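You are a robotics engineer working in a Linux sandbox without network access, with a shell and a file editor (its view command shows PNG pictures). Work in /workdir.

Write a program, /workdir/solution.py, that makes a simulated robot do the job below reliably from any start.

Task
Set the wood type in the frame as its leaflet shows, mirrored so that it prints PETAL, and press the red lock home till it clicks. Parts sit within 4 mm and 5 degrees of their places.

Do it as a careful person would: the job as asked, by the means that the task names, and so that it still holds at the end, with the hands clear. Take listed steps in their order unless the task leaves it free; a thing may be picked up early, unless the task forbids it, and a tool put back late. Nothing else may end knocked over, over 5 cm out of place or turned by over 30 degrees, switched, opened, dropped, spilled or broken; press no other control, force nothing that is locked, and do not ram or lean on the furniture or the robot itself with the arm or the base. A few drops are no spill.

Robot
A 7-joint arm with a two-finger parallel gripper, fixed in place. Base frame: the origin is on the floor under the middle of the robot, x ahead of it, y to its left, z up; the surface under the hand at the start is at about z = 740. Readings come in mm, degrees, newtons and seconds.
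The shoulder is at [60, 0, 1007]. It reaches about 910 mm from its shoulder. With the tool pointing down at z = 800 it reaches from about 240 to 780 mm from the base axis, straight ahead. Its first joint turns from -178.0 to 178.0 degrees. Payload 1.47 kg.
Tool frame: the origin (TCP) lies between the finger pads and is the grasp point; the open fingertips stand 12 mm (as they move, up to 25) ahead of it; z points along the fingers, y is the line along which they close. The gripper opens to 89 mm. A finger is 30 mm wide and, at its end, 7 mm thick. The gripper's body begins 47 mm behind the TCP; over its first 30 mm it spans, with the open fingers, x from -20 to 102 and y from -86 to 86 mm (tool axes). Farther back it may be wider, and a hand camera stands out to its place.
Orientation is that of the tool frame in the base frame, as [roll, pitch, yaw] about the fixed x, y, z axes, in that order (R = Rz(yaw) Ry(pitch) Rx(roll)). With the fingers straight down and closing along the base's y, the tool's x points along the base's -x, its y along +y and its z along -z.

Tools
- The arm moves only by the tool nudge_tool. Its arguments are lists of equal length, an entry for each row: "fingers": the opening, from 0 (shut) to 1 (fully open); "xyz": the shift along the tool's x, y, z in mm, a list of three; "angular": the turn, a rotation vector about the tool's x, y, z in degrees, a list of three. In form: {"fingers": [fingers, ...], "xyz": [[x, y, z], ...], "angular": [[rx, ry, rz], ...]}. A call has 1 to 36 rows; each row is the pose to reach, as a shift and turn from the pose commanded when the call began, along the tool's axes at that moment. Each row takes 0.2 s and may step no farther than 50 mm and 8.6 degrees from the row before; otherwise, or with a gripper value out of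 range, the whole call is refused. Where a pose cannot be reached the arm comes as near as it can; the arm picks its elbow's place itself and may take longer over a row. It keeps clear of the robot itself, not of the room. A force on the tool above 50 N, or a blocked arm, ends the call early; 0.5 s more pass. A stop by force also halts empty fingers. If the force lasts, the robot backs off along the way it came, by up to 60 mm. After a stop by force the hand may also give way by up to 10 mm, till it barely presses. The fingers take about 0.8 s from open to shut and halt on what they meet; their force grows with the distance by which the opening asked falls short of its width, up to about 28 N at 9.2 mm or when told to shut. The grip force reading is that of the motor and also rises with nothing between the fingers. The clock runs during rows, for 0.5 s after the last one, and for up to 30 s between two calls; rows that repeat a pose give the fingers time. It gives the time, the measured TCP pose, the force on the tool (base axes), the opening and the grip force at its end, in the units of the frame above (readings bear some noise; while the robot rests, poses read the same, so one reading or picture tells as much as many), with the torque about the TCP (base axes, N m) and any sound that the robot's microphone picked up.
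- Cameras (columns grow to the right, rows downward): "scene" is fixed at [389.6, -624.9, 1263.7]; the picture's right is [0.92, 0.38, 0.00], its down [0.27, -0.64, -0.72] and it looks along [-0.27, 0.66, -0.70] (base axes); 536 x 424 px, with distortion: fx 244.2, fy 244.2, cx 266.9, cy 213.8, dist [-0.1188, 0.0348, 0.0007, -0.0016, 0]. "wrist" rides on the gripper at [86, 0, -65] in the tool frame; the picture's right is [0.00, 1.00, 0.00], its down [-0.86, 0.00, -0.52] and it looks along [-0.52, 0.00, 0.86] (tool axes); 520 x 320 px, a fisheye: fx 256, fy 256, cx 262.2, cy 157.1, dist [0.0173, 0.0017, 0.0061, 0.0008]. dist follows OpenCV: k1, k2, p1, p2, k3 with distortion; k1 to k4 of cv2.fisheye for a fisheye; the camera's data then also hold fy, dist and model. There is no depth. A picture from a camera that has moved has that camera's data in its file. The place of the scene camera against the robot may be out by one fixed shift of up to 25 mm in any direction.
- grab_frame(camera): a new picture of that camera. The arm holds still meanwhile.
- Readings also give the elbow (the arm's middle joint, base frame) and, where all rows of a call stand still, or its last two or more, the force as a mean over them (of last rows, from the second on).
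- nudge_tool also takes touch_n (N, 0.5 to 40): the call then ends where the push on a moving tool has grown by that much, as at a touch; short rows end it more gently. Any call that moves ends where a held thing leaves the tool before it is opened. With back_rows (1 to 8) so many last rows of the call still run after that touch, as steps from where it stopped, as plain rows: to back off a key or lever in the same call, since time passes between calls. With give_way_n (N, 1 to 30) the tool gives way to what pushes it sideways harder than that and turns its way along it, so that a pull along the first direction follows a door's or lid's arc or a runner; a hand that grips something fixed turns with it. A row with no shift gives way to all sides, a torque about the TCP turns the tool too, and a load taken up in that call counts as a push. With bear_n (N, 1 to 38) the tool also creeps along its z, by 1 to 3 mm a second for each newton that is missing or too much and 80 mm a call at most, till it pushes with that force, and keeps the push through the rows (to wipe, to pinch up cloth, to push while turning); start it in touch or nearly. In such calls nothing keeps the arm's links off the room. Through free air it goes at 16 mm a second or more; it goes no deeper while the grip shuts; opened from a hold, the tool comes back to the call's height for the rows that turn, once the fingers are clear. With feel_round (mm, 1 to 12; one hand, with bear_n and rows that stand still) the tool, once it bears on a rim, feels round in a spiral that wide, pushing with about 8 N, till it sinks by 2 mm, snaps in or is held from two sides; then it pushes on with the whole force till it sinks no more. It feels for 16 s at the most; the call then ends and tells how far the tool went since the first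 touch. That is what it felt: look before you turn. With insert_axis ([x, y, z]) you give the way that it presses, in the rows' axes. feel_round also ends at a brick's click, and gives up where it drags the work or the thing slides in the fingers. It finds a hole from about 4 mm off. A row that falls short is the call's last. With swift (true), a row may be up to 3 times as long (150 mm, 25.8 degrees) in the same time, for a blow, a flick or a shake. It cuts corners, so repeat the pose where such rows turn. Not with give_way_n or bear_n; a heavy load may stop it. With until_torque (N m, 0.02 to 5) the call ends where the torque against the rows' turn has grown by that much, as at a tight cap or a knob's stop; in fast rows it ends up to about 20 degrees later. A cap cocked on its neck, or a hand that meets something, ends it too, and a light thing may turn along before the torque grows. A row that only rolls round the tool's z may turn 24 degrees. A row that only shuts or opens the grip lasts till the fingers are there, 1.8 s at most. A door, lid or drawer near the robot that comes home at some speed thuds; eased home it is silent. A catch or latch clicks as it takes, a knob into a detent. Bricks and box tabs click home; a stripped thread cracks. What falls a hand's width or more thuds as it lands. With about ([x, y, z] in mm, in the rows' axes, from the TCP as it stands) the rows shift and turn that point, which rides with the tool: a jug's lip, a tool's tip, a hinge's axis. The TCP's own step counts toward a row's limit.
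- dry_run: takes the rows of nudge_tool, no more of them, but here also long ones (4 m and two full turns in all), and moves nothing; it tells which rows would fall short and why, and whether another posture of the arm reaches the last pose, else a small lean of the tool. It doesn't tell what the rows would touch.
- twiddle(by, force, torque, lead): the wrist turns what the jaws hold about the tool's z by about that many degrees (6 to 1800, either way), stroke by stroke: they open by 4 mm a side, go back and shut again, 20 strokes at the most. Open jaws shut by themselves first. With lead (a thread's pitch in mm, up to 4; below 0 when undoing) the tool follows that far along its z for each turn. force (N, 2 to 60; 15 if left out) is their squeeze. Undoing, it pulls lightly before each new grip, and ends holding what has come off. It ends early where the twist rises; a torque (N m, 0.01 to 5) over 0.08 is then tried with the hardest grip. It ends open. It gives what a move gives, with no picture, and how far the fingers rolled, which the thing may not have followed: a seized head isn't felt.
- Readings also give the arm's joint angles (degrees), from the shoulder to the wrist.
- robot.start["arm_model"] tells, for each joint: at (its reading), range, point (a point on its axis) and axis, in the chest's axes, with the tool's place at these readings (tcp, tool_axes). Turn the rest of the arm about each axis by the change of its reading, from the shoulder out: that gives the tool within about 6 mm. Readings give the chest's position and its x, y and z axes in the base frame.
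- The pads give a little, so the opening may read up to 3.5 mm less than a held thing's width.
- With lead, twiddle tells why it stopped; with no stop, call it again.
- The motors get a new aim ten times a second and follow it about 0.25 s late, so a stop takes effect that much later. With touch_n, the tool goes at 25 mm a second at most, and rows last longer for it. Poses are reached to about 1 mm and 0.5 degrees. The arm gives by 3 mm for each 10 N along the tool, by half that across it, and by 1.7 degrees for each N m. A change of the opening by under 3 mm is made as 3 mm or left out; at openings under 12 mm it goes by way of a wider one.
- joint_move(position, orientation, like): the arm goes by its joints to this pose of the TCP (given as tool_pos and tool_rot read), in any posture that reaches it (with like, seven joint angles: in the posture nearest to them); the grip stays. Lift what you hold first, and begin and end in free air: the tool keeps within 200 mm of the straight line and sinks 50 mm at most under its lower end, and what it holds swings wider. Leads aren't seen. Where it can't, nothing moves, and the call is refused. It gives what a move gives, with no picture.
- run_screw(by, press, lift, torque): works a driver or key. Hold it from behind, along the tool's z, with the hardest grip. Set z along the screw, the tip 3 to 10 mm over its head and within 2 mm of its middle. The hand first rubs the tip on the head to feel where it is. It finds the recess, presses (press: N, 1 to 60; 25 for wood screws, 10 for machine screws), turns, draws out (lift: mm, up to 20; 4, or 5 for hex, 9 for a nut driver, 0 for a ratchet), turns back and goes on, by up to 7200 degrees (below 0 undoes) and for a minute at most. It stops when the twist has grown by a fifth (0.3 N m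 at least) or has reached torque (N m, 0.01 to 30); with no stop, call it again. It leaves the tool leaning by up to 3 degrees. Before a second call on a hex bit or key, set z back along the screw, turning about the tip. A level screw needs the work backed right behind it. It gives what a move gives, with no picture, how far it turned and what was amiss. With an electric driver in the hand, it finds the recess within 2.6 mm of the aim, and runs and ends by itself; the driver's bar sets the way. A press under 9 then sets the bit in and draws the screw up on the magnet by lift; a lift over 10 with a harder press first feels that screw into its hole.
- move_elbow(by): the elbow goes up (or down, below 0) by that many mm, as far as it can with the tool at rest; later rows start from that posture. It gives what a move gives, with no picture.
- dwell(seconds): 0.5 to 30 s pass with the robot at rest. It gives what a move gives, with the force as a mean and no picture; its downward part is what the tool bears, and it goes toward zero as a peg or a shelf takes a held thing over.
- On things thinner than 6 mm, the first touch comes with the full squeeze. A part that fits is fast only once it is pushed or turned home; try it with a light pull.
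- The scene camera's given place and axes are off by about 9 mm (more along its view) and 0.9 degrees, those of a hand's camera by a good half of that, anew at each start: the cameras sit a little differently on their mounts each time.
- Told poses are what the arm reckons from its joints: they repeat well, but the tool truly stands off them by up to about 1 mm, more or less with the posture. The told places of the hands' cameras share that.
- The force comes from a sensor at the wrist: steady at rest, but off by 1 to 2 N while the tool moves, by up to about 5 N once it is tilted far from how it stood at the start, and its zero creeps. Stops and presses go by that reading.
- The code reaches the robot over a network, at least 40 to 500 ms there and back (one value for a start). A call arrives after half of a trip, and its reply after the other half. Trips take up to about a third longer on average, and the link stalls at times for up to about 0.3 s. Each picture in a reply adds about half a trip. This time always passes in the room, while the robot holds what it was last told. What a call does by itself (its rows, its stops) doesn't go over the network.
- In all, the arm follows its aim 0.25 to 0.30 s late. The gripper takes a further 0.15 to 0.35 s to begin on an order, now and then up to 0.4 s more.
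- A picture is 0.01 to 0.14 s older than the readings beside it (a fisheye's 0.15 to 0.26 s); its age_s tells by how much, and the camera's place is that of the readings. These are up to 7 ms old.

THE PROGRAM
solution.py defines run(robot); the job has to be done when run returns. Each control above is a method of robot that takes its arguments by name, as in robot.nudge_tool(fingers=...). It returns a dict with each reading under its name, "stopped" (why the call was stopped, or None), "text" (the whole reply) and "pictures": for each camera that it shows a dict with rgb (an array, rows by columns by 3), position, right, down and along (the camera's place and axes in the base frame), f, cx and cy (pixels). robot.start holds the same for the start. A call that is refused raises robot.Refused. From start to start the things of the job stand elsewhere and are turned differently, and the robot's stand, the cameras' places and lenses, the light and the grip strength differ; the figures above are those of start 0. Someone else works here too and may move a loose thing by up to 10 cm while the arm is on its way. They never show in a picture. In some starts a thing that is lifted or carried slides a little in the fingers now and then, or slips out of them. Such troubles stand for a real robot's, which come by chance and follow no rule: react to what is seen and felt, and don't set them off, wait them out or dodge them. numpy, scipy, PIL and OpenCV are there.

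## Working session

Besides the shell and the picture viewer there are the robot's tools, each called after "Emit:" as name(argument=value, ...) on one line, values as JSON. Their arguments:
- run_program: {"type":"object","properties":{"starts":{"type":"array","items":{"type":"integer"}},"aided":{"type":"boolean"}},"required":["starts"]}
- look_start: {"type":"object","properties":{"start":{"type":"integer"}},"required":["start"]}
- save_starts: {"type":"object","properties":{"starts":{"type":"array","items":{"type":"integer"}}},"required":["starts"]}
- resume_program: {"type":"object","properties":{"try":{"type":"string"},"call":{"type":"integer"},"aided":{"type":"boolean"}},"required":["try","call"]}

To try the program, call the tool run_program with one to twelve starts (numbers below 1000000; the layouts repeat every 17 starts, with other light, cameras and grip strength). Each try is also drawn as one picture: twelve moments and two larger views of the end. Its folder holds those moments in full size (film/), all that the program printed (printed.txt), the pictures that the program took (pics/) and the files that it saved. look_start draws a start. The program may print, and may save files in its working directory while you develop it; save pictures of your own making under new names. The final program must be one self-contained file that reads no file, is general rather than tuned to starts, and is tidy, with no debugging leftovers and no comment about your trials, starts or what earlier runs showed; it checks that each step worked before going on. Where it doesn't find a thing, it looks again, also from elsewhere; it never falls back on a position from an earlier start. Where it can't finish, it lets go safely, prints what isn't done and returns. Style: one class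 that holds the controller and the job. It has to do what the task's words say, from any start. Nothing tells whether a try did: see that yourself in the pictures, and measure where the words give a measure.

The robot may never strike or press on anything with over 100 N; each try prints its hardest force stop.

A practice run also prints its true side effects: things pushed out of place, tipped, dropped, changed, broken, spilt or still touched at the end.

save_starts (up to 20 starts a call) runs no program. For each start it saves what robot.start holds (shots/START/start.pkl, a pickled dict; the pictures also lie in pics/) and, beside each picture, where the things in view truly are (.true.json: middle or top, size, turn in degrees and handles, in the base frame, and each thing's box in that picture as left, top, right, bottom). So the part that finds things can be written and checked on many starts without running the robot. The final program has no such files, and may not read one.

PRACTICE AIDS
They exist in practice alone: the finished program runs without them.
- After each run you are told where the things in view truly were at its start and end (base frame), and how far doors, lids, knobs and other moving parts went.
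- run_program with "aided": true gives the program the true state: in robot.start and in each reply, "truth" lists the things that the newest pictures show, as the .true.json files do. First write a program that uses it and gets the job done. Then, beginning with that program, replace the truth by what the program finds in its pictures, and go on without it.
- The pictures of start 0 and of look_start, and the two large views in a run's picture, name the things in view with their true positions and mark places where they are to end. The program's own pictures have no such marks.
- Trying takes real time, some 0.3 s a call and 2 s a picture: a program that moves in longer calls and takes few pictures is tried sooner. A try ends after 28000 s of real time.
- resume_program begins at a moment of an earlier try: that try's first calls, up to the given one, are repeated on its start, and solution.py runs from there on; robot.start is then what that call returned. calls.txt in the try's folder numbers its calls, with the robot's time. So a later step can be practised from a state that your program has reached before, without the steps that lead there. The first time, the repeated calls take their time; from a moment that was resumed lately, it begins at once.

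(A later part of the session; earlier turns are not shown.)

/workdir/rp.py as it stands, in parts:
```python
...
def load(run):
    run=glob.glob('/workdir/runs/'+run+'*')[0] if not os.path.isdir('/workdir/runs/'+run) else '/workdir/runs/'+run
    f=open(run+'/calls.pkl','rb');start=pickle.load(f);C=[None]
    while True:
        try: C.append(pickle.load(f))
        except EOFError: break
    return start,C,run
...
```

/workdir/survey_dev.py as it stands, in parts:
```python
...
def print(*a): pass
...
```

```bash
cd /workdir && cat src/a_geom.py
```

```text
"""Sets a line of wood type in its frame, mirrored so that it prints PETAL, and locks it.

The hand camera surveys the table and is calibrated on the frame. Each part is then found by
fitting a model of its edges to the pictures, brought upright and within reach if need be,
measured in the fingers, set into the frame and checked there.

Lengths are in mm and angles in degrees; poses are 4 x 4 matrices. A part's x runs along the
line from the fern to the lock, its y toward the top of the letters, and its z up.
"""
from itertools import islice, product
from types import SimpleNamespace

import cv2
import numpy as np
from scipy.spatial import cKDTree
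from scipy.spatial.transform import Rotation

# The line as the leaflet shows it, from left to right: name and width.
LINE = (("fern", 30.0), ("L", 19.0), ("A", 27.0), ("T", 24.0), ("E", 20.0), ("P", 22.0),
        ("tulip", 26.0))
BLOCK_DEPTH, BLOCK_HEIGHT, INK_HEIGHT = 34.0, 23.3, 24.1
BAR_SIZE, LOCK_SIZE = (187.6, 14.0, 16.0), (18.0, 34.0, 22.0)
BUTTON_RADIUS, BUTTON_HEIGHT = 5.2, 1.2

# The frame, whose origin lies on the table under its middle.
PLATE, WALLS, CHANNEL = (111.0, 44.5), (108.0, 38.0), (94.8, 25.1)
FLOOR, WALL_TOP = 10.0, 18.1
LOCK_MARK = (85.3, -7.5)
LINE_START, LINE_Y = -94.2, -7.2

BOARD_RIM = 9.0
LEAFLET_WIDTH, LEAFLET_LENGTH, LEAFLET_SLOPE = 420.0, 305.0, 60.0

# Mixes of red, green and blue.
BRIGHTNESS, YELLOWNESS = np.float32([1, 1, 1]) / 3, np.float32([0.5, 0.5, -1])
REDNESS, WARMTH = np.float32([1, -2, 1]), np.float32([1, -1, 0])
WOOD_TINT = np.float32([-0.5, 1.5, -1])
WITHOUT_GLARE = np.float32([1, 0, -0.5])

# Outlines of the printing faces. The ornaments are symmetric and given by their right halves.
FERN = ((0, 13.7), (0.6, 13.4), (1.1, 12.2), (1.4, 8.4), (1.8, 8), (5.2, 9.1), (6.5, 8.7),
        (6.4, 7.8), (5.2, 6.4), (2.8, 4.9), (0.9, 4.4), (0.7, 2.8), (1.3, 2.4), (2.9, 3.8),
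        (5.7, 4.8), (8.1, 4.7), (7.5, 3.4), (5.4, 1.5), (3.2, 0.2), (0.7, -0.6), (0.9, -2.6),
        (4.3, -0.5), (7.9, 0.6), (9.4, 0.4), (9.2, -0.5), (6, -3.2), (3.9, -4.4), (0.7, -5.3),
        (0.9, -7.8), (4.5, -5.5), (7.7, -4), (9.3, -3.6), (10.9, -3.9), (10.7, -4.6),
        (7.7, -7.1), (4.7, -8.9), (0.7, -10.5), (0.6, -13.8))
TULIP = ((0, 13.9), (1.4, 13), (2.4, 11.6), (4.4, 12.6), (5.5, 12.5), (6.2, 11.8), (6.4, 10.2),
         (6.3, 8.6), (4.8, 4.8), (3.5, 2.9), (0.7, 0.1), (0.7, -5), (1.3, -8), (5.4, -4.1),
         (7, -3), (8.7, -2.5), (9.2, -3.4), (7.9, -6.5), (5.3, -9.9), (2.9, -12.1), (0, -14.1))


# ---------------------------------------------------------------- geometry

def pose(shift=(0, 0, 0), turn=(0, 0, 0)):
    """The pose with this origin and this rotation vector."""
    T = np.eye(4)
    T[:3, :3] = cv2.Rodrigues(np.radians(np.array(turn, float)))[0]
    T[:3, 3] = shift
    return T


def inverse(T):
    return np.linalg.inv(T)


def apply(T, points):
    return np.asarray(points, float) @ T[:3, :3].T + T[:3, 3]


def turn_of(T):
    return Rotation.from_matrix(T[:3, :3]).as_rotvec(degrees=True)


def norm(v):
    return np.linalg.norm(v, axis=-1)


def heading(v):
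    return np.degrees(np.arctan2(v[1], v[0]))


def wrap(angle):
    return (angle + 180) % 360 - 180


def placed(T, origin):
    T = T.copy()
    T[:3, 3] = origin
    return T


def raised(T, height):
    return pose((0, 0, height)) @ T


def shifted(T, change):
    """A pose moved by the first three numbers and turned about its origin by the last three."""
    return placed(pose(turn=change[3:]) @ T, T[:3, 3] + change[:3])


def facing(yaw, lean=0.0):
    """Fingers down, the camera looking along yaw; a negative lean lifts the camera."""
    return pose(turn=(0, 0, yaw)) @ pose(turn=(0, -lean, 0)) @ np.diag([-1.0, 1, -1, 1])


def yaw_of(tool):
    return heading(tool[:3, 1]) - 90


def up_axis(T):
    """Which of a pose's axes stands nearest to vertical, and its sign."""
    axis = int(np.argmax(np.abs(T[2, :3])))
    return axis, np.sign(T[2, axis])


def tilt_of(T):
    return np.degrees(np.arccos(min(1.0, np.abs(T[2, :3]).max())))


def levelled(T):
    axis, sign = up_axis(T)
    about = np.cross(sign * T[:3, axis], (0, 0, 1))
    return placed(pose(turn=about / (norm(about) + 1e-12) * tilt_of(T)) @ T, T[:3, 3])


def upright(T):
    return up_axis(T) == (2, 1)


def blend(a, b, share):
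    return placed(a @ pose(turn=share * turn_of(inverse(a) @ b)),
                  a[:3, 3] + share * (b[:3, 3] - a[:3, 3]))


def apart(a, b):
    """The distance and the angle between two poses."""
    return norm(b[:3, 3] - a[:3, 3]), norm(turn_of(inverse(a) @ b))


def box(low, high):
    """A box between two corners, as the pose of its middle and its half sizes."""
    low, high = np.array(low, float), np.array(high, float)
    return pose((low + high) / 2), np.abs(high - low) / 2


def box_distance(T, half, points):
    """Signed distances of points from a box."""
    q = np.abs((points - T[:3, 3]) @ T[:3, :3]) - half
    return norm(np.maximum(q, 0)) + np.minimum(q.max(-1), 0)


def lowest(boxes):
    return min(T[2, 3] - np.abs(T[2, :3]) @ half for T, half in boxes)


def box_surface(T, half, spacing):
    axes = [np.linspace(-h, h, int(2 * h / spacing) + 2) for h in half]
    points = np.stack(np.meshgrid(*axes), -1).reshape(-1, 3)
    return apply(T, points[(np.abs(points) > half - 1e-6).any(1)])


def hidden(eye, points, boxes):
    """Which points have one of the boxes between them and the eye."""
    result = np.zeros(len(points), bool)
    for T, half in boxes:
        start = (points - T[:3, 3]) @ T[:3, :3]
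        way = (eye - T[:3, 3]) @ T[:3, :3] - start + 1e-9
        a, b = (-half - start) / way, (half - start) / way
        enter, leave = np.minimum(a, b).max(1), np.maximum(a, b).min(1)
        result |= (leave > np.maximum(enter, 0)) & (enter < 1)
    return result


# ---------------------------------------------------------------- the hand

CAMERA_PLACE = (86.3, 0.0, -64.2)
# Opposite corners of the housing, the box on it, the camera, its stalk, the flange and the wrist.
HAND_BODY = (((-28, -55, -100), (28, 55, -47)), ((-37, -51, -160), (37, 51, -100)),
             ((-65, -19, -130), (-36, 19, -88)), ((70, -18, -114), (120, 18, -56)),
             ((36, -6, -142), (90, 6, -95)), ((-42, -56, -200), (42, 56, -160)),
             ((-56, -40, -310), (56, 40, -200)), ((-40, -56, -310), (40, 56, -200)))


def finger_reach(opening):
    """How far the fingertips stand ahead of the TCP."""
    return np.interp(opening, (0, 13, 22, 34, 44, 53, 71, 89),
                     (24.3, 25.2, 25.2, 24.7, 23.6, 22.3, 18.3, 12.4))


def finger_boxes(opening):
    tip, gap = finger_reach(opening), opening / 2
    return [box((-half, side * gap, tip - back), (half, side * (gap + thick), tip - front))
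            for side in (-1, 1)
            for half, thick, back, front in ((15, 7, 45, 0), (10, 13, 45, 8), (15, 30, 75, 42))]


def hand_boxes(opening):
    span = min(55 + 0.45 * opening, 88)
    return finger_boxes(opening) + [box(*corners) for corners in (
        ((-10, -span, -98), (10, span, -40)), *HAND_BODY)]


def stances(part, T):
    """A part's four frames whose z points up, each with the part's half sizes along its axes."""
    for turn in Rotation.create_group("O").as_matrix().round():
        stance = np.eye(4)
        stance[:3, :3] = turn
        half = np.abs(turn.T) @ part.half
        if upright(T @ stance) and half[1] < 20:
            yield stance, half


def make_grip(stance, half, lean, along, up, corner=0.0, askew=(0, 0, 0)):
    """Fingers closing along a stance's y, with a point of their tips at (along, 0, up).

    Turned askew, the fingers take the part by its edges, and span more than its width.
    """
    width, turn = 2 * half[1], pose(turn=askew)
    tool = stance @ pose((along, 0, up)) @ turn @ facing(0, lean)
    return SimpleNamespace(tool=tool @ pose((-corner, 0, -finger_reach(width))), width=width,
                           span=2 * np.abs(turn[:3, 1]) @ np.minimum(half, (17, 20, 8)),
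                           stance=stance, goal=None)


def setting_grips(part, T):
    """Shallow grips that clear the bar and the left neighbour once the part is in its slot."""
    for stance, half in stances(part, T):
        if stance[2, 2] == 1 and stance[1, 1]:
            if part.name == "bar":
                yield make_grip(stance, half, 0, -20, 10.0 - half[2])
            else:
                yield make_grip(stance, half, 0, stance[0, 0] * (16.5 - half[0]), 17.0 - half[2])


def moving_grips(part, T):
    """Grips for carrying a part elsewhere, the handiest first."""
    options = []
    for stance, half in stances(part, T):
        offsets = (0, -25, 25, -50, 50, -75, 75) if half[0] > 50 else (0, -5, 5, -11, 11)
        ways = list(product(offsets, [(0, 0)]))
        twists = (0,) if half[0] > 50 else (0, -12, 12, -24, 24)
        ways += [(0, way) for way in product((0, -12, 12), twists) if any(way)]
        for lean, depth, (along, (roll, twist)) in product((0, -15, 15, -30, 27, -42), (11, 8, 5), ways):
            cost = abs(lean) / 5 + 12 * abs(along) / half[0] - depth + abs(roll) + abs(twist) / 1.5
            if depth > 5 or not roll:
                options.append((cost, make_grip(stance, half, lean, along, half[2] - depth,
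                                                np.clip(lean / 35, -1, 1) * 15, (roll, 0, twist))))
    return [grip for _, grip in sorted(options, key=lambda option: option[0])]


def rolling_grips(part, T):
    """Grips, each with the turn of the hand that tips the part's top face upward."""
    for stance, half in stances(part, T):
        if part.name == "bar":
            for side in (-60, 60):
                yield make_grip(stance, half, 0, 0, half[2] - 6), pose(turn=(side, 0, 0))
        elif stance[2, 0] == -1 or stance[2, 2] == -1:
            up = max(8.5 - half[2], half[2] - 13)
            yield make_grip(stance, half, 25, min(0, half[0] - 15.8), up), pose(turn=(0, 90, 0))


# ---------------------------------------------------------------- models of the things
# An edge sample is a row of: point, direction, the normals of the two faces that meet there,
# the way from dark to bright (or zeros where that isn't known), and a weight.

UP = np.array([0.0, 0.0, 1.0])
HALF_TURNS = [pose(turn=turn) for turn in ((0, 0, 0), (0, 0, 180), (180, 0, 0), (0, 180, 0))]


def edge(a, b, face, other, spacing, bright=(0, 0, 0), weight=1.0):
    a, b = np.array(a, float), np.array(b, float)
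    count = max(1, int(norm(b - a) / spacing))
    margin = min(0.5, max(0.5 / count, 1.2 / norm(b - a)))
    points = a + np.linspace(margin, 1 - margin, count)[:, None] * (b - a)
    rest = np.r_[(b - a) / norm(b - a), face, other, bright, weight]
    return np.c_[points, np.tile(rest, (count, 1))]


def box_edges(half, spacing, weight=1.0):
    rows = []
    for i, s, t in product(range(3), (-1, 1), (-1, 1)):
        along, u, v = np.roll(np.eye(3), i, axis=0)
        middle = (s * u + t * v) * half
        rows.append(edge(middle - along * half, middle + along * half, s * u, t * v,
                         min(spacing, half @ along / 3), weight=weight))
    return np.vstack(rows)


def ring_edges(half, z, wall, bright, spacing=4.0, weight=1.0, middle=(0, 0)):
    """A level rectangle. The signs wall and bright point outward (1), inward (-1) or nowhere."""
    rows = []
    for i, side in product((0, 1), (-1, 1)):
        out, along = side * np.eye(3)[i], np.eye(3)[1 - i] * half[1 - i]
        centre = np.r_[middle, z] + out * half[i]
        rows.append(edge(centre - along, centre + along, UP, wall * out if wall else UP,
                         spacing if i else spacing / 2, bright * out, weight))
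    return np.vstack(rows)


def relief_edges(loop, base, top, hole=False, dark=True):
    """A raised outline, seen at its base from outside and at its top from behind."""
    after, rows = np.roll(loop, -1, axis=0), []
    sense = np.sign(np.sum(loop * after[:, ::-1] * (1, -1))) * (-1 if hole else 1)
    for a, b in zip(np.array(loop), after):
        out = sense * np.cross(np.r_[b - a, 0], UP) / norm(b - a)
        for z, side in ((base, out), (top, -out)) if norm(b - a) > 1.25 else ():
            rows.append(edge((*a, z), (*b, z), side + 0.15 * UP, side + 0.15 * UP, 1.2, out * dark))
    return np.vstack(rows)


def arc(middle, radius, start, end, count):
    angles = np.radians(np.linspace(start, end, count))
    return [(middle[0] + radius * np.cos(a), middle[1] + radius * np.sin(a)) for a in angles]


def glyph(name):
    """The outline of a block's printing face, followed by the outlines of its holes."""
    def both_halves(right):
        return list(right) + [(-x, y) for x, y in right[::-1] if x]

    return {
        "fern": [both_halves(FERN)],
        "tulip": [both_halves(TULIP)],
        "L": [[(3.1, 13), (6.9, 13), (6.9, -13), (-6.9, -13), (-6.9, -9.2), (3.1, -9.2)]],
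        "A": [both_halves([(2.2, 13), (10.6, -13), (6.6, -13), (4.7, -7)]),
              both_halves([(0, 7.4), (3.5, -3.4)])],
        "T": [both_halves([(10, 13), (10, 9.2), (1.9, 9.2), (1.9, -13)])],
        "E": [[(-8, 13), (8, 13), (8, -13), (-8, -13), (-8, -9.2), (4.2, -9.2), (4.2, -0.9),
               (-5.2, -0.9), (-5.2, 2.9), (4.2, 2.9), (4.2, 9.2), (-8, 9.2)]],
        "P": [arc((0, 5.1), 7.9, 90, 270, 13) + [(4.1, -2.8), (4.1, -13), (7.9, -13), (7.9, 13)],
              arc((0, 5.1), 4.1, 90, 270, 9) + [(4.1, 1), (4.1, 9.2)]],
    }[name]


def make_part(name, size, slot):
    """A loose part.

    Its slot is its place in the frame, its tint the mix of log colours in which it stands out,
    its flips the half turns that leave it looking the same, and its ink a picture of its face.
    """
    half = np.array(size) / 2
    part = SimpleNamespace(
        name=name, half=half, slot=pose((*slot, FLOOR + half[2])), pose=None, ink=None,
        boxes=[(np.eye(4), half)], cloud=box_surface(np.eye(4), half, 3.0), margin=1.0,
        edges=box_edges(half - 0.15, 3.0), hull=box_edges(half, 3.0),
        tint=REDNESS, flips=HALF_TURNS, is_set=False, spot=None, tried=[])
    if name == "lock":
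        button = arc((0, 0), BUTTON_RADIUS, 0, 330, 12)
        part.edges = np.vstack([part.edges, relief_edges(button, half[2], half[2] + BUTTON_HEIGHT, dark=False)])
        part.flips = HALF_TURNS[:2]
    elif name != "bar":
        outline, *holes = glyph(name)
        levels = half[2], INK_HEIGHT - half[2]
        part.edges = np.vstack([box_edges(half - 0.1, 2.0), relief_edges(outline, *levels)]
                               + [relief_edges(hole, *levels, hole=True) for hole in holes])
        ink = np.full((481, 481), 255, np.uint8)
        cv2.fillPoly(ink, [np.round(np.array(loop) * 10 + 240).astype(np.int32)
                           for loop in (outline, *holes)], 0)
        part.ink = cv2.GaussianBlur(ink.astype(np.float32), (0, 0), 8)
        part.tint, part.flips = WOOD_TINT, HALF_TURNS[:1]
    return part


def make_parts():
    """The parts in the order in which the leaflet sets them."""
    parts = [make_part("bar", BAR_SIZE, (0, CHANNEL[1] - BAR_SIZE[1] / 2))]
    x = LINE_START
    for name, width in LINE:
        parts.append(make_part(name, (width, BLOCK_DEPTH, BLOCK_HEIGHT), (x + width / 2, LINE_Y)))
        x += width
    return parts + [make_part("lock", LOCK_SIZE, (LOCK_MARK[0], LINE_Y))]


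def make_frame():
    (x, y), (cx, cy) = WALLS, CHANNEL
    walls = [box((-x, s * (cy + 0.8), FLOOR), (x, s * y, WALL_TOP)) for s in (-1, 1)]
    walls += [box((s * (cx + 0.8), -y, FLOOR), (s * x, y, WALL_TOP)) for s in (-1, 1)]
    boxes = walls + [box((-PLATE[0], -PLATE[1], 0), (*PLATE, FLOOR))]
    edges = np.vstack([
        ring_edges(PLATE, FLOOR - 0.5, 1, 0, weight=0.15), ring_edges(WALLS, WALL_TOP, 1, 1),
        ring_edges(WALLS, FLOOR, 0, 1), ring_edges((cx + 1, cy + 1), WALL_TOP, -1, -1),
        ring_edges((cx + 0.1, cy), FLOOR, 0, -1),
        ring_edges((7, 14.5), FLOOR + 0.2, 0, 0, 3.0, middle=LOCK_MARK)])
    hull = np.vstack([box_edges(half, 5.0) + np.r_[T[:3, 3], np.zeros(13)] for T, half in boxes])
    return SimpleNamespace(name="frame", pose=None, boxes=boxes, edges=edges, hull=hull,
                           tint=-YELLOWNESS, margin=0.5,
                           cloud=np.vstack([box_surface(*b, 5.0) for b in boxes]))


def make_leaflet():
    """The leaning leaflet; its origin is the middle of its lower edge."""
    middle, half = box((-LEAFLET_WIDTH / 2, 0, -2), (LEAFLET_WIDTH / 2, LEAFLET_LENGTH, 0))
    sheet = (pose(turn=(LEAFLET_SLOPE, 0, 0)) @ middle, half)
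    foot = box((-LEAFLET_WIDTH / 2, 0, 0), (LEAFLET_WIDTH / 2, 195, 4))
    return SimpleNamespace(name="leaflet", pose=None, boxes=[sheet, foot], margin=12.0,
                           cloud=box_surface(*sheet, 12.0))


def solids(thing, T, grow=0.0):
    return [(T @ middle, half + grow) for middle, half in thing.boxes]
```

```bash
cd /workdir && cat src/b_vision.py; cat src/d_debug.py; cat build.sh
```

```text
# ---------------------------------------------------------------- pictures

def camera_pose(picture):
    T = pose(picture["position"])
    T[:3, :3] = Rotation.from_matrix(
        np.c_[picture["right"], picture["down"], picture["along"]]).as_matrix()
    return T


def tool_pose(reading):
    turn = Rotation.from_euler("xyz", reading["tool_rot"], degrees=True)
    return pose(reading["tool_pos"], turn.as_rotvec(degrees=True))


def make_view(picture, camera, tool, opening):
    image = np.asarray(picture["rgb"], np.float32)
    steps = norm(cv2.blur(image[:, 1:] - image[:, :-1], (1, 3)))
    return SimpleNamespace(
        image=image, camera=camera, tool=tool, grain=max(1.0, float(np.median(steps))),
        focus=np.array([picture["f"], picture.get("fy", picture["f"])]),
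        centre=np.array([picture["cx"], picture["cy"]]), dist=np.array(picture["dist"]),
        fingers=[(tool @ T, half + 2.0) for T, half in finger_boxes(opening + 4.6)], glyphs=None)


def project(view, points):
    q = (points - view.camera[:3, 3]) @ view.camera[:3, :3]
    radius = np.hypot(q[..., 0], q[..., 1]) + 1e-9
    angle = np.arctan2(radius, q[..., 2])
    bent = angle * np.polyval(np.r_[view.dist[::-1], 1], angle ** 2)
    return q[..., :2] * (bent / radius)[..., None] * view.focus + view.centre


def visible(view, points, blockers=()):
    """Which points lie well inside the picture, hidden by neither fingers nor blockers."""
    flat = points.reshape(-1, 3)
    uv = project(view, flat)
    rows, columns = view.image.shape[:2]
    seen = ((uv > 4) & (uv < (columns - 5, rows - 24))).all(1)
    seen &= norm((uv - view.centre) / view.focus) < 1.05
    seen[seen] = ~hidden(view.camera[:3, 3], flat[seen], view.fingers + list(blockers))
    return seen.reshape(points.shape[:-1])


def nearest_views(views, T, blockers=(), count=4):
    """The nearest views that show the origin of a pose."""
    showing = [view for view in views if visible(view, T[None, :3, 3], blockers)[0]]
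    return sorted(showing, key=lambda view: apart(view.camera, T)[0])[:count]


def sample(image, uv):
    """The picture's colours at a two-dimensional array of places."""
    uv = uv.astype(np.float32)
    return cv2.remap(image, uv[..., 0], uv[..., 1], cv2.INTER_CUBIC,
                     borderMode=cv2.BORDER_REPLICATE)


def log_colours(view, points):
    return np.log(np.maximum(sample(view.image, project(view, points)), 0) + 8)


def grid(low, high, z, step):
    x, y = np.meshgrid(np.arange(low[0], high[0], step), np.arange(low[1], high[1], step))
    return np.dstack([x, y, np.full(x.shape, z)])


def mosaic(views, points, blockers=(), nearness=10):
    """Log colours of a level grid, mostly from the nearest views, and where any view sees it."""
    total, weights = np.zeros(points.shape), np.zeros(points.shape[:2])
    for view in views:
        weight = (250 / norm(points - view.camera[:3, 3])) ** nearness
        weight *= visible(view, points, blockers)
        total += log_colours(view, points) * weight[..., None]
        weights += weight
    seen = weights > 0
    colours = total / (weights[..., None] + 1e-30)
    colours[~seen] = np.median(colours[seen], axis=0) if seen.any() else 0
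    return colours.astype(np.float32), seen


def disc(diameter):
    return cv2.getStructuringElement(cv2.MORPH_ELLIPSE, (diameter, diameter))


def blurred(image, sigma):
    return cv2.GaussianBlur(image, (0, 0), sigma)


def correlation(a, b):
    a, b = a - a.mean(), b - b.mean()
    return float(a @ b / (norm(a) * norm(b) + 1e-9))


# ---------------------------------------------------------------- fitting edges

def edge_offsets(thing, T, view, blockers, radius, outline=False):
    """Seeks the visible edges of a thing within a radius (pixels) of where pose T puts them.

    Returns for each sample its point, how its offset changes as the point moves, the offset,
    the sample's weight and how clear the edge is there.
    """
    eye, rows = view.camera[:3, 3], thing.hull if outline else thing.edges
    points = apply(T, rows[:, :3])
    along, face, other, bright = (rows[:, i:i + 3] @ T[:3, :3].T for i in (3, 6, 9, 12))
    sight = (eye - points) / norm(eye - points)[:, None]
    facing_1, facing_2 = (face * sight).sum(1), (other * sight).sum(1)
    keep = np.maximum(facing_1, facing_2) > 0.12
    keep[keep] = visible(view, points[keep], solids(thing, T, -0.5) + blockers)
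    if outline:
        keep &= ~hidden(eye, points - 100 * sight, solids(thing, T, -0.3))
        bright = -face - other
    else:
        bright[(np.minimum(facing_1, facing_2) > 0) & ((face * other).sum(1) < 0.5)] = 0
    points, along, bright, weight = points[keep], along[keep], bright[keep], rows[keep, 15]
    if len(points) < 3:
        return points[:0], points[:0], weight[:0], weight[:0], weight[:0]

    uv = project(view, points)
    slopes = np.stack([(project(view, points + d) - uv) * 100 for d in np.eye(3) / 100], -1)
    tangent = np.einsum("nij,nj->ni", slopes, along)
    tangent /= norm(tangent)[:, None]
    normal = tangent[:, ::-1] * (-1, 1)
    gain = np.einsum("ni,nij->nj", normal, slopes)
    sign = np.sign((gain * bright).sum(1))

    pairs = cKDTree(uv).query_pairs(5.0, output_type="ndarray")
    i, j = pairs.T
    apart = np.abs(((uv[i] - uv[j]) * normal[i]).sum(1))
    crowded = (np.abs((normal[i] * normal[j]).sum(1)) > 0.95) & (apart > 0.8) & (apart < 2.4)
    weight[pairs[crowded].ravel()] *= 0.25

    steps = np.arange(-radius - 1, radius + 1.01, 0.5)
    line = uv[:, None] + steps[:, None] * normal[:, None]
    profile = sum(sample(view.image, line + k * tangent[:, None]) for k in (-1, 0, 1)) / 3
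    change = profile[:, 2:] - profile[:, :-2]
    strength = norm(change) * (change.sum(2) * sign[:, None] >= 0)
    left, middle, right = strength[:, :-2], strength[:, 1:-1], strength[:, 2:]
    merit = ((middle > left) & (middle >= right)) * np.minimum(middle, 25)
    merit = merit * np.exp(-(steps[2:-2] / radius) ** 2)
    best = np.arange(len(uv)), merit.argmax(1)
    bend = np.minimum(left[best] - 2 * middle[best] + right[best], -1e-6)
    offset = steps[2:-2][best[1]] + np.clip(0.25 * (left[best] - right[best]) / bend, -0.5, 0.5)
    clear = (merit[best] > 0) * np.clip(middle[best] / (view.grain * 2 + 3) - 0.5, 0, 1)
    return points, gain, offset, weight, clear


def altered(view, **changes):
    return SimpleNamespace(**{**vars(view), **changes})


def fit(thing, guess, views, sigma, blockers=(), radius=5, axes=np.eye(3), mount=False,
        outline=False):
    """Fits a thing's edges to the views; sigma is the doubt about the guess, along the axes.

    Returns the pose, the share of the visible edges that were found in place, and the weight
    of those found. With mount, the camera's place on the hand is fitted too, and is returned
    as a correction. With outline, only the rim of the thing's patch of tint is fitted, which
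    is coarser but is found from farther off.
    """
    if outline:
        views = [altered(view, image=blurred(np.log(view.image + 8) @ thing.tint, 1.2)[..., None]
                         * np.float32([120] * 3), grain=0.0) for view in views]
    stiffness = np.diag(1 / np.r_[sigma, [5.0] * 3 + [0.7] * 3 if mount else [1e-4] * 6] ** 2)
    x, degree = np.zeros(12), np.pi / 180

    def state():
        turned = pose(turn=axes @ x[3:6]) @ guess
        return placed(turned, guess[:3, 3] + axes @ x[:3]), pose(x[6:9], x[9:])

    for reach in [r for r in (20, 16, 12, 10, 8, 6, 5, 4, 3, 3) if r <= radius] + [2, 2, 1.5]:
        T, correction = state()
        matrix, vector, found, shown = stiffness.copy(), -stiffness @ x, 0.0, 1e-6
        for view in views:
            view = altered(view, camera=view.camera @ correction)
            points, gain, offset, weight, clear = edge_offsets(
                thing, T, view, list(blockers), reach, outline)
            eye, camera_axes = view.camera[:3, 3], view.camera[:3, :3]
            jacobian = np.c_[gain @ axes, np.cross(points - T[:3, 3], gain) @ axes * degree,
                             -gain @ camera_axes,
                             -np.cross(points - eye, gain) @ camera_axes * degree]
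            trust = 2.0 * weight * clear / (1 + (offset / (0.25 * reach)) ** 2)
            matrix += jacobian.T @ (jacobian * trust[:, None])
            vector += jacobian.T @ (trust * offset)
            found += (weight * clear * (np.abs(offset) < 0.8)).sum()
            shown += weight.sum()
        x += np.linalg.solve(matrix, vector)
    T, correction = state()
    return SimpleNamespace(pose=T, share=found / shown, found=found, correction=correction,
                           evidence=found - 0.5 * (shown - found))


# ---------------------------------------------------------------- recognising things

def match_pattern(channels, points, step, pattern, size, angles, count=3):
    """The best places of a level pattern in a mosaic, as (score, pose).

    pattern(x, y) gives what each channel should show, and where that counts.
    """
    offsets = np.arange(-(size // step), size // step + 1) * step
    x, y = np.meshgrid(offsets, offsets)
    pad = len(offsets) // 2
    padded = [cv2.copyMakeBorder(c - np.median(c), *[pad] * 4, cv2.BORDER_CONSTANT)
              for c in channels]
    best, best_angle = np.full(points.shape[:2], -1.0), np.zeros(points.shape[:2])
    for angle in angles:
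        c, s = np.cos(np.radians(angle)), np.sin(np.radians(angle))
        shapes, mask = pattern(c * x + s * y, c * y - s * x)
        window, score = np.float32(mask / mask.sum()), 0
        for image, shape in zip(padded, shapes):
            shape = (shape - shape[mask].mean()) / shape[mask].std() * window
            mean, square, both = (cv2.matchTemplate(a, np.float32(b), cv2.TM_CCORR) for a, b
                                  in ((image, window), (image ** 2, window), (image, shape)))
            score = score + both / np.sqrt(np.maximum(square - mean ** 2, 0) + 0.04 ** 2)
        score = score / len(channels)
        best_angle[score > best] = angle
        best = np.maximum(best, score)
    results = []
    for _ in range(count):
        at = np.unravel_index(best.argmax(), best.shape)
        results.append((best[at], pose(points[at], (0, 0, best_angle[at]))))
        best[norm(points - points[at]) < 25] = -1
    return results


def within(x, y, half):
    return (np.abs(x) < half[0]) & (np.abs(y) < half[1])


def frame_pattern(x, y):
    walls = within(x, y, WALLS) & ~within(x, y, CHANNEL)
    return (-1.0 * walls, -1.0 * within(x, y, PLATE)), within(x, y, np.add(PLATE, 16))


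def leaflet_pattern(x, y):
    half = LEAFLET_WIDTH / 2
    sheet = (y > 0) & (np.abs(x) < half)
    ends = within(np.abs(x) - half, y - 15, (45, 15))
    return (-1.0 * sheet,), within(x, y, (half, 14)) | ends


def bar_pattern(x, y):
    half = np.array(BAR_SIZE[:2]) / 2 + (0, 2)
    return (1.0 * within(x, y, half),) * 2, within(x, y, half + 12)


def glyph_bank(blocks, step=1.25, size=16):
    """Templates of the blocks' faces at all turns, for find_glyphs."""
    x, y = np.meshgrid(*[np.arange(-size, size + 1) * step] * 2)
    labels, shapes, masks = [], [], []
    for block, angle in product(blocks, np.arange(0, 360, 7.5)):
        c, s = np.cos(np.radians(angle)), np.sin(np.radians(angle))
        u, v = c * x + s * y, c * y - s * x
        mask = within(u, v, block.half - 1).ravel()
        shape = sample(block.ink, np.dstack([u, v]) * 10 + 240).ravel()
        shape = (shape - shape[mask].mean()) / shape[mask].std()
        labels.append((block.name, angle))
        masks.append(mask / mask.sum())
        shapes.append(shape * masks[-1])
    return SimpleNamespace(step=step, size=size, labels=labels,
                           shapes=np.float32(shapes).T, masks=np.float32(masks).T)


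def find_glyphs(view, bank, z, blockers):
    """The printing faces that a view shows at about height z, as (score, name, face pose)."""
    eye, size = view.camera[:3, 3], bank.size
    span = min(330.0, 2.0 * (eye[2] - z))
    points = grid(eye - span, eye + span, z, bank.step)
    light = log_colours(view, points)[..., :2].mean(2)
    inked = blurred(cv2.morphologyEx(blurred(light, 0.7), cv2.MORPH_BLACKHAT, disc(15)), 5)
    likely = (inked > 0.07) & (inked > 0.55 * cv2.dilate(inked, disc(15)))
    likely &= norm(points[..., :2] - eye[:2]) < span - (size + 1) * bank.step
    likely[likely] = visible(view, points[likely], blockers)
    rows, columns = np.nonzero(likely)
    windows = np.lib.stride_tricks.sliding_window_view(np.exp(light - 5), (2 * size + 1,) * 2)
    patches = windows[rows - size, columns - size].reshape(len(rows), len(bank.masks))
    mean = patches @ bank.masks
    spread = np.maximum(patches ** 2 @ bank.masks - mean ** 2, 0) + (0.06 * mean) ** 2
    scores = patches @ bank.shapes / np.sqrt(spread)
    best, places, found = scores.max(1), points[rows, columns], []
    while len(best) and best.max() > 0.6:
        i = best.argmax()
        name, angle = bank.labels[scores[i].argmax()]
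        found.append((float(best[i]), name, pose(places[i], (0, 0, angle))))
        best[norm(places - places[i]) < 15] = 0
    return found


def ink_match(block, T, views, blockers):
    """How well the best view shows a block's glyph where pose T puts it; None if none faces it."""
    face = grid(1.2 - block.half, block.half - 1.2, INK_HEIGHT - block.half[2], 0.5)
    expected, points, matches = sample(block.ink, face[..., :2] * 10 + 240), apply(T, face), []
    for view in views:
        sight, seen = view.camera[:3, 3] - points.mean((0, 1)), visible(view, points, blockers)
        if sight @ T[:3, 2] > 0.25 * norm(sight) and seen.mean() > 0.5:
            light = np.exp(log_colours(view, points)) @ WITHOUT_GLARE
            matches.append(correlation(light[seen], expected[seen]))
    return max(matches, default=None)


def painted_out(view, boxes):
    """The view with these boxes painted over in grey."""
    image = view.image.copy()
    for T, half in boxes:
        corners = project(view, box_surface(T, half, 40.0))
        cv2.fillConvexPoly(image, cv2.convexHull(np.int32(corners)), (100, 100, 100))
    return altered(view, image=image)


def find_patches(views, tint, low, high, table, blockers, count=5):
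    """The middles of block-sized patches of a tint, as (strength, point), the clearest first."""
    layers = []
    for height in (9, 16, 23, 32, 43):
        points = grid(low, high, table + height, 2.5)
        value = blurred(mosaic(views, points, blockers, 3)[0] @ tint, 1)
        value = np.maximum(value, np.median(value))
        layers.append((blurred(cv2.morphologyEx(value, cv2.MORPH_TOPHAT, disc(19)), 2.5), points))
    strength, points = (np.array(layer) for layer in zip(*layers))
    found = []
    for _ in range(count):
        at = np.unravel_index(strength.argmax(), strength.shape)
        found.append((float(strength[at]), points[at]))
        strength[norm((points - points[at])[..., :2]) < 26] = 0
    return found


def box_poses(part, middle, views):
    """The poses, level and tilted, in which a part about a point best fills its patch of tint."""
    probes = 0.9 * part.half * [p for p in product((-1, 0, 1), repeat=3) if np.abs(p).sum() > 1]
    tints = [(view, blurred(np.log(view.image + 8) @ part.tint, 2.5)) for view in views]
    tilts = [pose(turn=apply(pose(turn=(0, 0, way)), (tilt, 0, 0)))
             for tilt in (18, 36) for way in range(0, 360, 45)]
    poses = []
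    for side, leans in product(((0, 0, 0), (90, 0, 0), (0, 90, 0)), ([np.eye(4)], tilts)):
        options = [pose(middle, (0, 0, yaw)) @ lean @ pose(turn=side)
                   for yaw in np.arange(0, 180, 10) for lean in leans]
        points = np.array([apply(T, probes) for T in options])
        filled = sum(sample(tint, project(view, points)).mean(1) for view, tint in tints)
        poses.append(options[np.argmax(filled)])
    return poses


import pickle, time, traceback
STOP = None
_LOG = open("log.txt", "w")
_STATE = dict(t=0, n=0, fits=[], job=None)
def _fmt(a):
    if isinstance(a, np.ndarray) and a.shape == (4, 4):
        r = turn_of(a)
        return "[%.1f %.1f %.1f | %.1f %.1f %.1f]" % (*a[:3, 3], *r)
    if isinstance(a, np.ndarray): return np.array2string(a, precision=1, suppress_small=True)
    return str(a)
def dbg(*a):
    _LOG.write("%3d %5.0f " % (_STATE["n"], _STATE["t"]) + " ".join(_fmt(x) for x in a) + "\n"); _LOG.flush()
def dbg_fit(job, part, result, ink, views):
    _STATE["fits"].append((_STATE["n"], part.name, result.pose, result.share, result.found, ink))
def dbg_map(job, colours, bare, cloth, points):
    im = np.clip(np.exp(colours) - 8, 0, 255).astype(np.uint8)
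    m = im.copy(); m[bare] = m[bare] // 2 + np.uint8([0, 0, 127]); m[cloth > 0] = (255, 0, 255)
    for i, s in enumerate(job.spots):
        cv2.circle(m, (int((s[0] - points[0, 0, 0]) / 5), int((s[1] - points[0, 0, 1]) / 5)), 3 if i == 0 else 1, (255, 0, 0), -1)
    cv2.imwrite("map.png", np.hstack([im, m])[::-1, :, ::-1])
def dbg_plan(job, part, grip):
    if not grip: return dbg("PLAN", part.name, "none")
    T = part.pose @ grip.tool
    dbg("PLAN", part.name, "set" if grip.goal is None else "put " + _fmt(grip.goal[:3, 3]), "w", grip.width, "open", grip.opening,
        "lean %.0f" % np.degrees(np.arccos(min(1, -T[2, 2]))), "q", job.joints_for(T), "" if grip.goal is None else job.joints_for(grip.goal @ grip.tool))
class DebugRobot:
    def __init__(s, robot):
        s.r = robot; s.start = robot.start; s.Refused = robot.Refused; s.calls = []; s.t0 = time.process_time()
        s.f = open("calls.pkl", "wb"); pickle.dump(robot.start, s.f)
    def __getattr__(s, name):
        def call(**kw):
            _STATE["n"] += 1
            try: r = getattr(s.r, name)(**kw)
            except s.Refused as e:
                dbg("REFUSED", name, e); pickle.dump((name, kw, str(e)), s.f); s.f.flush(); raise
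            _STATE["t"] = r.get("time_s", _STATE["t"])
            slim = {k: v for k, v in r.items() if k != "pictures"}
            slim["pictures"] = {c: {**p, "rgb": cv2.imencode(".png", np.asarray(p["rgb"]))[1]} for c, p in r.get("pictures", {}).items()}
            pickle.dump((name, kw, slim), s.f); s.f.flush()
            extra = [l for l in r["text"].split("\n") if name != "grab_frame" and l.split(":")[0] not in r and not l.startswith("joints allow")]
            if extra and not r["stopped"]: dbg("  text", extra)
            return r
        return call
    def close(s):
        dbg("END cpu %.0f" % (time.process_time() - s.t0)); pickle.dump(_STATE["fits"], open("fits.pkl", "wb"))
#!/bin/bash
# build.sh [final]
cd /workdir
if [ "$1" = final ]; then cat src/a_geom.py src/b_vision.py src/c_job.py | grep -v '#DBG' > solution.py
else cat src/a_geom.py src/b_vision.py src/c_job.py src/d_debug.py > solution.py; fi
python3 -m py_compile solution.py && wc -l solution.py
```

```bash
cd /workdir && for s in 44 46 60; do echo "== $s"; grep -n -B7 -A1 "LOST" runs/016_start$s/log.txt | cut -c1-330; done
```

```text
== 44
135-236   493   offset tulip [0.4 1.0 0.5 | -0.6 -0.2 -0.5]
136-240   502 seen lock 2 0.71 102 [668.0 -336.2 754.6 | -57.5 74.7 57.3] up 0-1 tilt 1.3
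137-244   512 seen lock 4 0.66 214 [667.9 -336.0 754.2 | -57.6 75.4 58.0] up 0-1 tilt 0.5
138-244   512 PLAN lock put [515.   55.  748.6] w 22.0 open 36.0 lean 0 q [-28.9  58.9   0.   58.7   0.   62.4 166.4] [  6.9  17.5   0.  131.3   0.   31.2 166.4]
139-248   525   refine [-0.0 0.2 0.1 | 0.5 -0.0 -0.1]
140-250   530   grip lock 22.0 22.0 23.3 [0.0, 1.0, 0.4]
141-252   536   stop stopped in row 18: the held thing left the to 1.1 0.3 [0.3, 0.6, 0.2] 12.8
142:252   536 LOST lock [515.7  55.7 819.4] ['stopped in row 18: the held thing left the tool; the commanded pose is now the measured one']
143-256   544 seen lock 2 0.78 140 [515.4 58.0 747.9 | 54.2 77.4 -52.5] up 0-1 tilt 1.2
== 46
143-264   567 seen lock 2 0.93 129 [567.4 -334.6 754.3 | 120.4 16.8 -119.0] up 0-1 tilt 1.2
144-267   577   elbow [-62.3, 41.2, 37.3, 90.3, -27.8, 58.0, -118.4]
145-271   582 seen lock 4 0.89 239 [567.4 -334.8 754.6 | 120.5 16.2 -119.0] up 0-1 tilt 1.0
146-271   582 PLAN lock put [380. 115. 749.] w 22.0 open 36.0 lean 0 q [-33.4  39.6   0.   92.9  -0.   47.4  41.9] [ 19.7   0.2   0.  155.7  -0.   24.1  41.9]
147-275   594   refine [-0.1 -0.0 -0.1 | -0.5 0.0 -0.1]
148-277   599   grip lock 22.0 22.0 22.6 [0.0, 0.4, 0.4]
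149-279   603   stop stopped in row 6: the held thing left the too 368.1 40.0 [-0.4, 0.1, 0.6] 12.8
150:279   603 LOST lock [ 576.8 -196.1  820.4] ['stopped in row 6: the held thing left the tool; the commanded pose is now the measured one']
151-283   610 seen lock 2 0.9 107 [548.6 -272.7 756.7 | -177.0 -29.1 0.3] up 2-1 tilt 0.7
--
160-311   678   grip lock 34.0 34.0 24.9 [0.2, 0.3, 0.3]
161-321   700 seen lock 2 0.99 112 [379.9 115.3 750.7 | 148.9 100.3 -1.1] up 2-1 tilt 0.8
162-325   711 seen lock 4 0.92 207 [379.8 115.3 750.7 | 149.0 100.7 -0.3] up 2-1 tilt 0.2
163-325   711 PLAN lock put [380. 115. 749.] w 34.0 open 48.0 lean 25 q [ 15.   -2.6   0.  161.   73.9  20.6  56.8] [ -18.1   23.1    0.   144.7   68.9   68.9 -167.4]
164-329   726   refine [-1.0 -0.1 -0.3 | -0.1 -0.1 0.1]
165-331   731   grip lock 34.0 34.0 23.5 [-0.1, 0.9, 0.5]
166-333   738   stop stopped in row 24: the held thing left the to 5.4 20.2 [-0.1, 0.5, 0.2] 24.4
167:333   738 LOST lock [364.1  99.8 827.5] ['stopped in row 24: the held thing left the tool; the commanded pose is now the measured one']
168-337   748 seen lock 2 0.92 137 [318.2 180.4 757.2 | 75.7 57.0 56.6] up 1+1 tilt 0.7
== 60
142-276   606   offset tulip [0.2 0.0 0.3 | 0.3 0.5 0.1]
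143-280   617 seen lock 2 0.94 120 [611.3 -416.5 749.8 | 5.5 89.3 -4.8] up 0-1 tilt 0.7
144-284   627 seen lock 4 0.9 236 [611.4 -416.6 749.6 | 5.3 89.5 -5.2] up 0-1 tilt 0.4
145-284   627 PLAN lock put [430.  475.  749.7] w 22.0 open 36.0 lean 0 q [ -37.1   58.     0.    60.5    0.    61.5 -120.4] [  52.1   38.8    0.    94.8    0.    46.4 -140.4]
146-287   633   refine [-0.0 -0.1 -0.3 | 1.0 -0.0 0.1]
147-289   638   grip lock 22.0 22.1 24.4 [0.2, 0.6, 0.2]
148-291   646   stop stopped in row 26: the held thing left the to 319.4 39.0 [-0.2, 0.4, 0.0] 12.5
149:291   646 LOST lock [584.2 196.6 851.4] ['stopped in row 26: the held thing left the tool; the commanded pose is now the measured one']
150-295   653 seen lock 2 0.9 124 [636.9 140.0 749.0 | 82.4 60.6 -81.6] up 0-1 tilt 0.6
151-299   664 seen lock 4 0.85 225 [636.8 140.4 749.6 | 81.5 59.9 -81.9] up 0-1 tilt 0.4
152-303   673 seen lock 2 0.95 140 [636.5 140.5 749.8 | 83.8 59.7 -81.2] up 0-1 tilt 1.5
153-307   683 seen lock 4 0.95 252 [636.3 140.6 749.5 | 82.9 60.1 -81.4] up 0-1 tilt 0.9
154-307   683 PLAN lock put [430.  475.  749.7] w 22.0 open 36.0 lean 0 q [  13.7   37.3    0.    97.4    0.    45.3 -148.5] [  52.1   38.8    0.    94.8    0.    46.4 -148.5]
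155-310   689   refine [-0.2 0.3 0.2 | -0.2 -0.1 0.1]
156-312   694   grip lock 22.0 22.1 22.9 [0.0, 0.3, -0.1]
157-314   699   stop stopped in row 8: the held thing left the too 192.5 18.2 [0.3, 0.5, -0.3] 12.8
158:314   699 LOST lock [556.9 330.3 823.6] ['stopped in row 8: the held thing left the tool; the commanded pose is now the measured one']
159-314   699   elbow [2.7, 40.1, 38.7, 94.2, -29.3, 56.3, -130.9]
```

```bash
cd /workdir && grep -H "LOST" runs/*/log.txt | awk '{print $1,$2,$4,$5,$6,$7,$8}' | cut -c1-120
```

```text
runs/008_start0/log.txt:442 816 A [532.2 -10.1 812.4] time_s:
runs/010_start17/log.txt:257 509 P [390.7 79.3 827.9] ['stopped
runs/010_start17/log.txt:280 548 P [390.4 80.5 828.7] ['stopped
runs/010_start17/log.txt:386 799 P [369.6 91.7 818.9] ['stopped
runs/012_start37/log.txt: 79 LOST fern [535.7 34.6 829.6]
runs/012_start37/log.txt:147 335 fern [369.4 -70.9 835.8] ['stopped
runs/012_start38/log.txt:287 638 lock [ 488.2 -331.5 823.2]
runs/014_start40/log.txt:176 373 A [674.5 35.3 829.7] ['stopped
runs/014_start40/log.txt:286 599 tulip [712.7 55.2 825.2] ['stopped
runs/014_start40/log.txt:444 978 lock [ 507.3 -164.9 823.5]
runs/014_start43/log.txt:181 359 A [465.4 47.1 830.9] ['stopped
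runs/016_start44/log.txt:252 536 lock [515.7 55.7 819.4] ['stopped
runs/016_start46/log.txt:279 603 lock [ 576.8 -196.1 820.4]
runs/016_start46/log.txt:333 738 lock [364.1 99.8 827.5] ['stopped
runs/016_start60/log.txt:291 646 lock [584.2 196.6 851.4] ['stopped
runs/016_start60/log.txt:314 699 lock [556.9 330.3 823.6] ['stopped
```

```bash
cd /workdir && cat ed.py; cat src/a_geom.py src/b_vision.py src/c_job.py | grep -v '#DBG' | awk 'length>100{print NR": "length": "$0}'; python3 - <<'E'
import pickle,glob,collections
c=collections.Counter()
for f in glob.glob('runs/01[2-6]*/calls.pkl'):
    h=open(f,'rb'); pickle.load(h)
    while True:
        try: n,kw,r=pickle.load(h)
        except EOFError: break
        if isinstance(r,dict) and r.get('heard'): c[str(r['heard'])]+=1
print(c)
E
```

```text
def sub(f,a,b,n=1):
    s=open(f).read();assert s.count(a)>=1,(f,a);assert n==0 or s.count(a)==n,(f,a,s.count(a));open(f,'w').write(s.replace(a,b))
def between(f,a,b,new):
    s=open(f).read();i=s.index(a);j=s.index(b,i);open(f,'w').write(s[:i]+new+s[j:])
A,B,C='/workdir/src/a_geom.py','/workdir/src/b_vision.py','/workdir/src/c_job.py'
243: 105:         for lean, depth, (along, (roll, twist)) in product((0, -15, 15, -30, 27, -42), (11, 8, 5), ways):
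349: 112:         part.edges = np.vstack([part.edges, relief_edges(button, half[2], half[2] + BUTTON_HEIGHT, dark=False)])
765: 102:         self.mount = placed(inverse(self.aim) @ camera_pose(start["pictures"]["wrist"]), CAMERA_PLACE)
899: 106:         return self.note(self.robot.joint_move(position=tool[:3, 3].tolist(), orientation=angles.tolist(),
1023: 109:         self.place_frame(fit(self.frame, T, views, (10, 10, 0.5, 0.1, 0.1, 5), sheet, 12, outline=True).pose)
1089: 108:         result = fit(self.frame, T, views, (10, 10, 5, 0.2, 0.2, 3), blockers, 20, mount=True, outline=True)
1100: 101:             result = fit(self.frame, result.pose, views, (5, 5, 0.01, 0.2, 0.2, 2), blockers, radius,
1182: 101:         """Whether a fit shows this very part: a block must bear its glyph, unless that is hidden."""
1251: 101:         """Whether a grip has room and hasn't failed twice; notes how far the fingers should open."""
1263: 106:         others = [thing for thing in self.things(part, self.frame) if not getattr(thing, "is_set", False)]
1272: 101:                     cost = abs(rolls[0] - rolls[1]) + abs(rolls[0] - self.reading["joint angles"][6])
1290: 103:         """Yields the poses, turned from T about the vertical, in which a part can be put on a spot."""
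1313: 102:             grips = (grip for grip in candidates if self.can_pick(part, part.pose, grip, floor, room))
1324: 101:             grip = self.plan_setting(part, part.pose, RIM_FLOOR if part.spot is None else BARE_FLOOR)
1369: 101:         """Measures the frame and the held part in one picture. False if either isn't as expected."""
1404: 102:             if not (self.creep(tool(*above, 30), tool(*above, 11), step=3.0) and self.measure_held()):
1491: 107:             nearby = [other for other in self.parts[max(0, index - 1):index + 1] if other is not self.held]
1530: 110:             if self.find_leaflet(views) and self.find_frame(views) and (self.calibrate() or self.calibrate()):
1579: 103:             print("Not seen in place: " + ", ".join(amiss) if amiss else "The line is set and locked.")
1582: 107:             print(f"Not done: {error}. Still to set: {', '.join(left) or 'nothing'}; the lock isn't home.")
Counter({'snap': 8})
```

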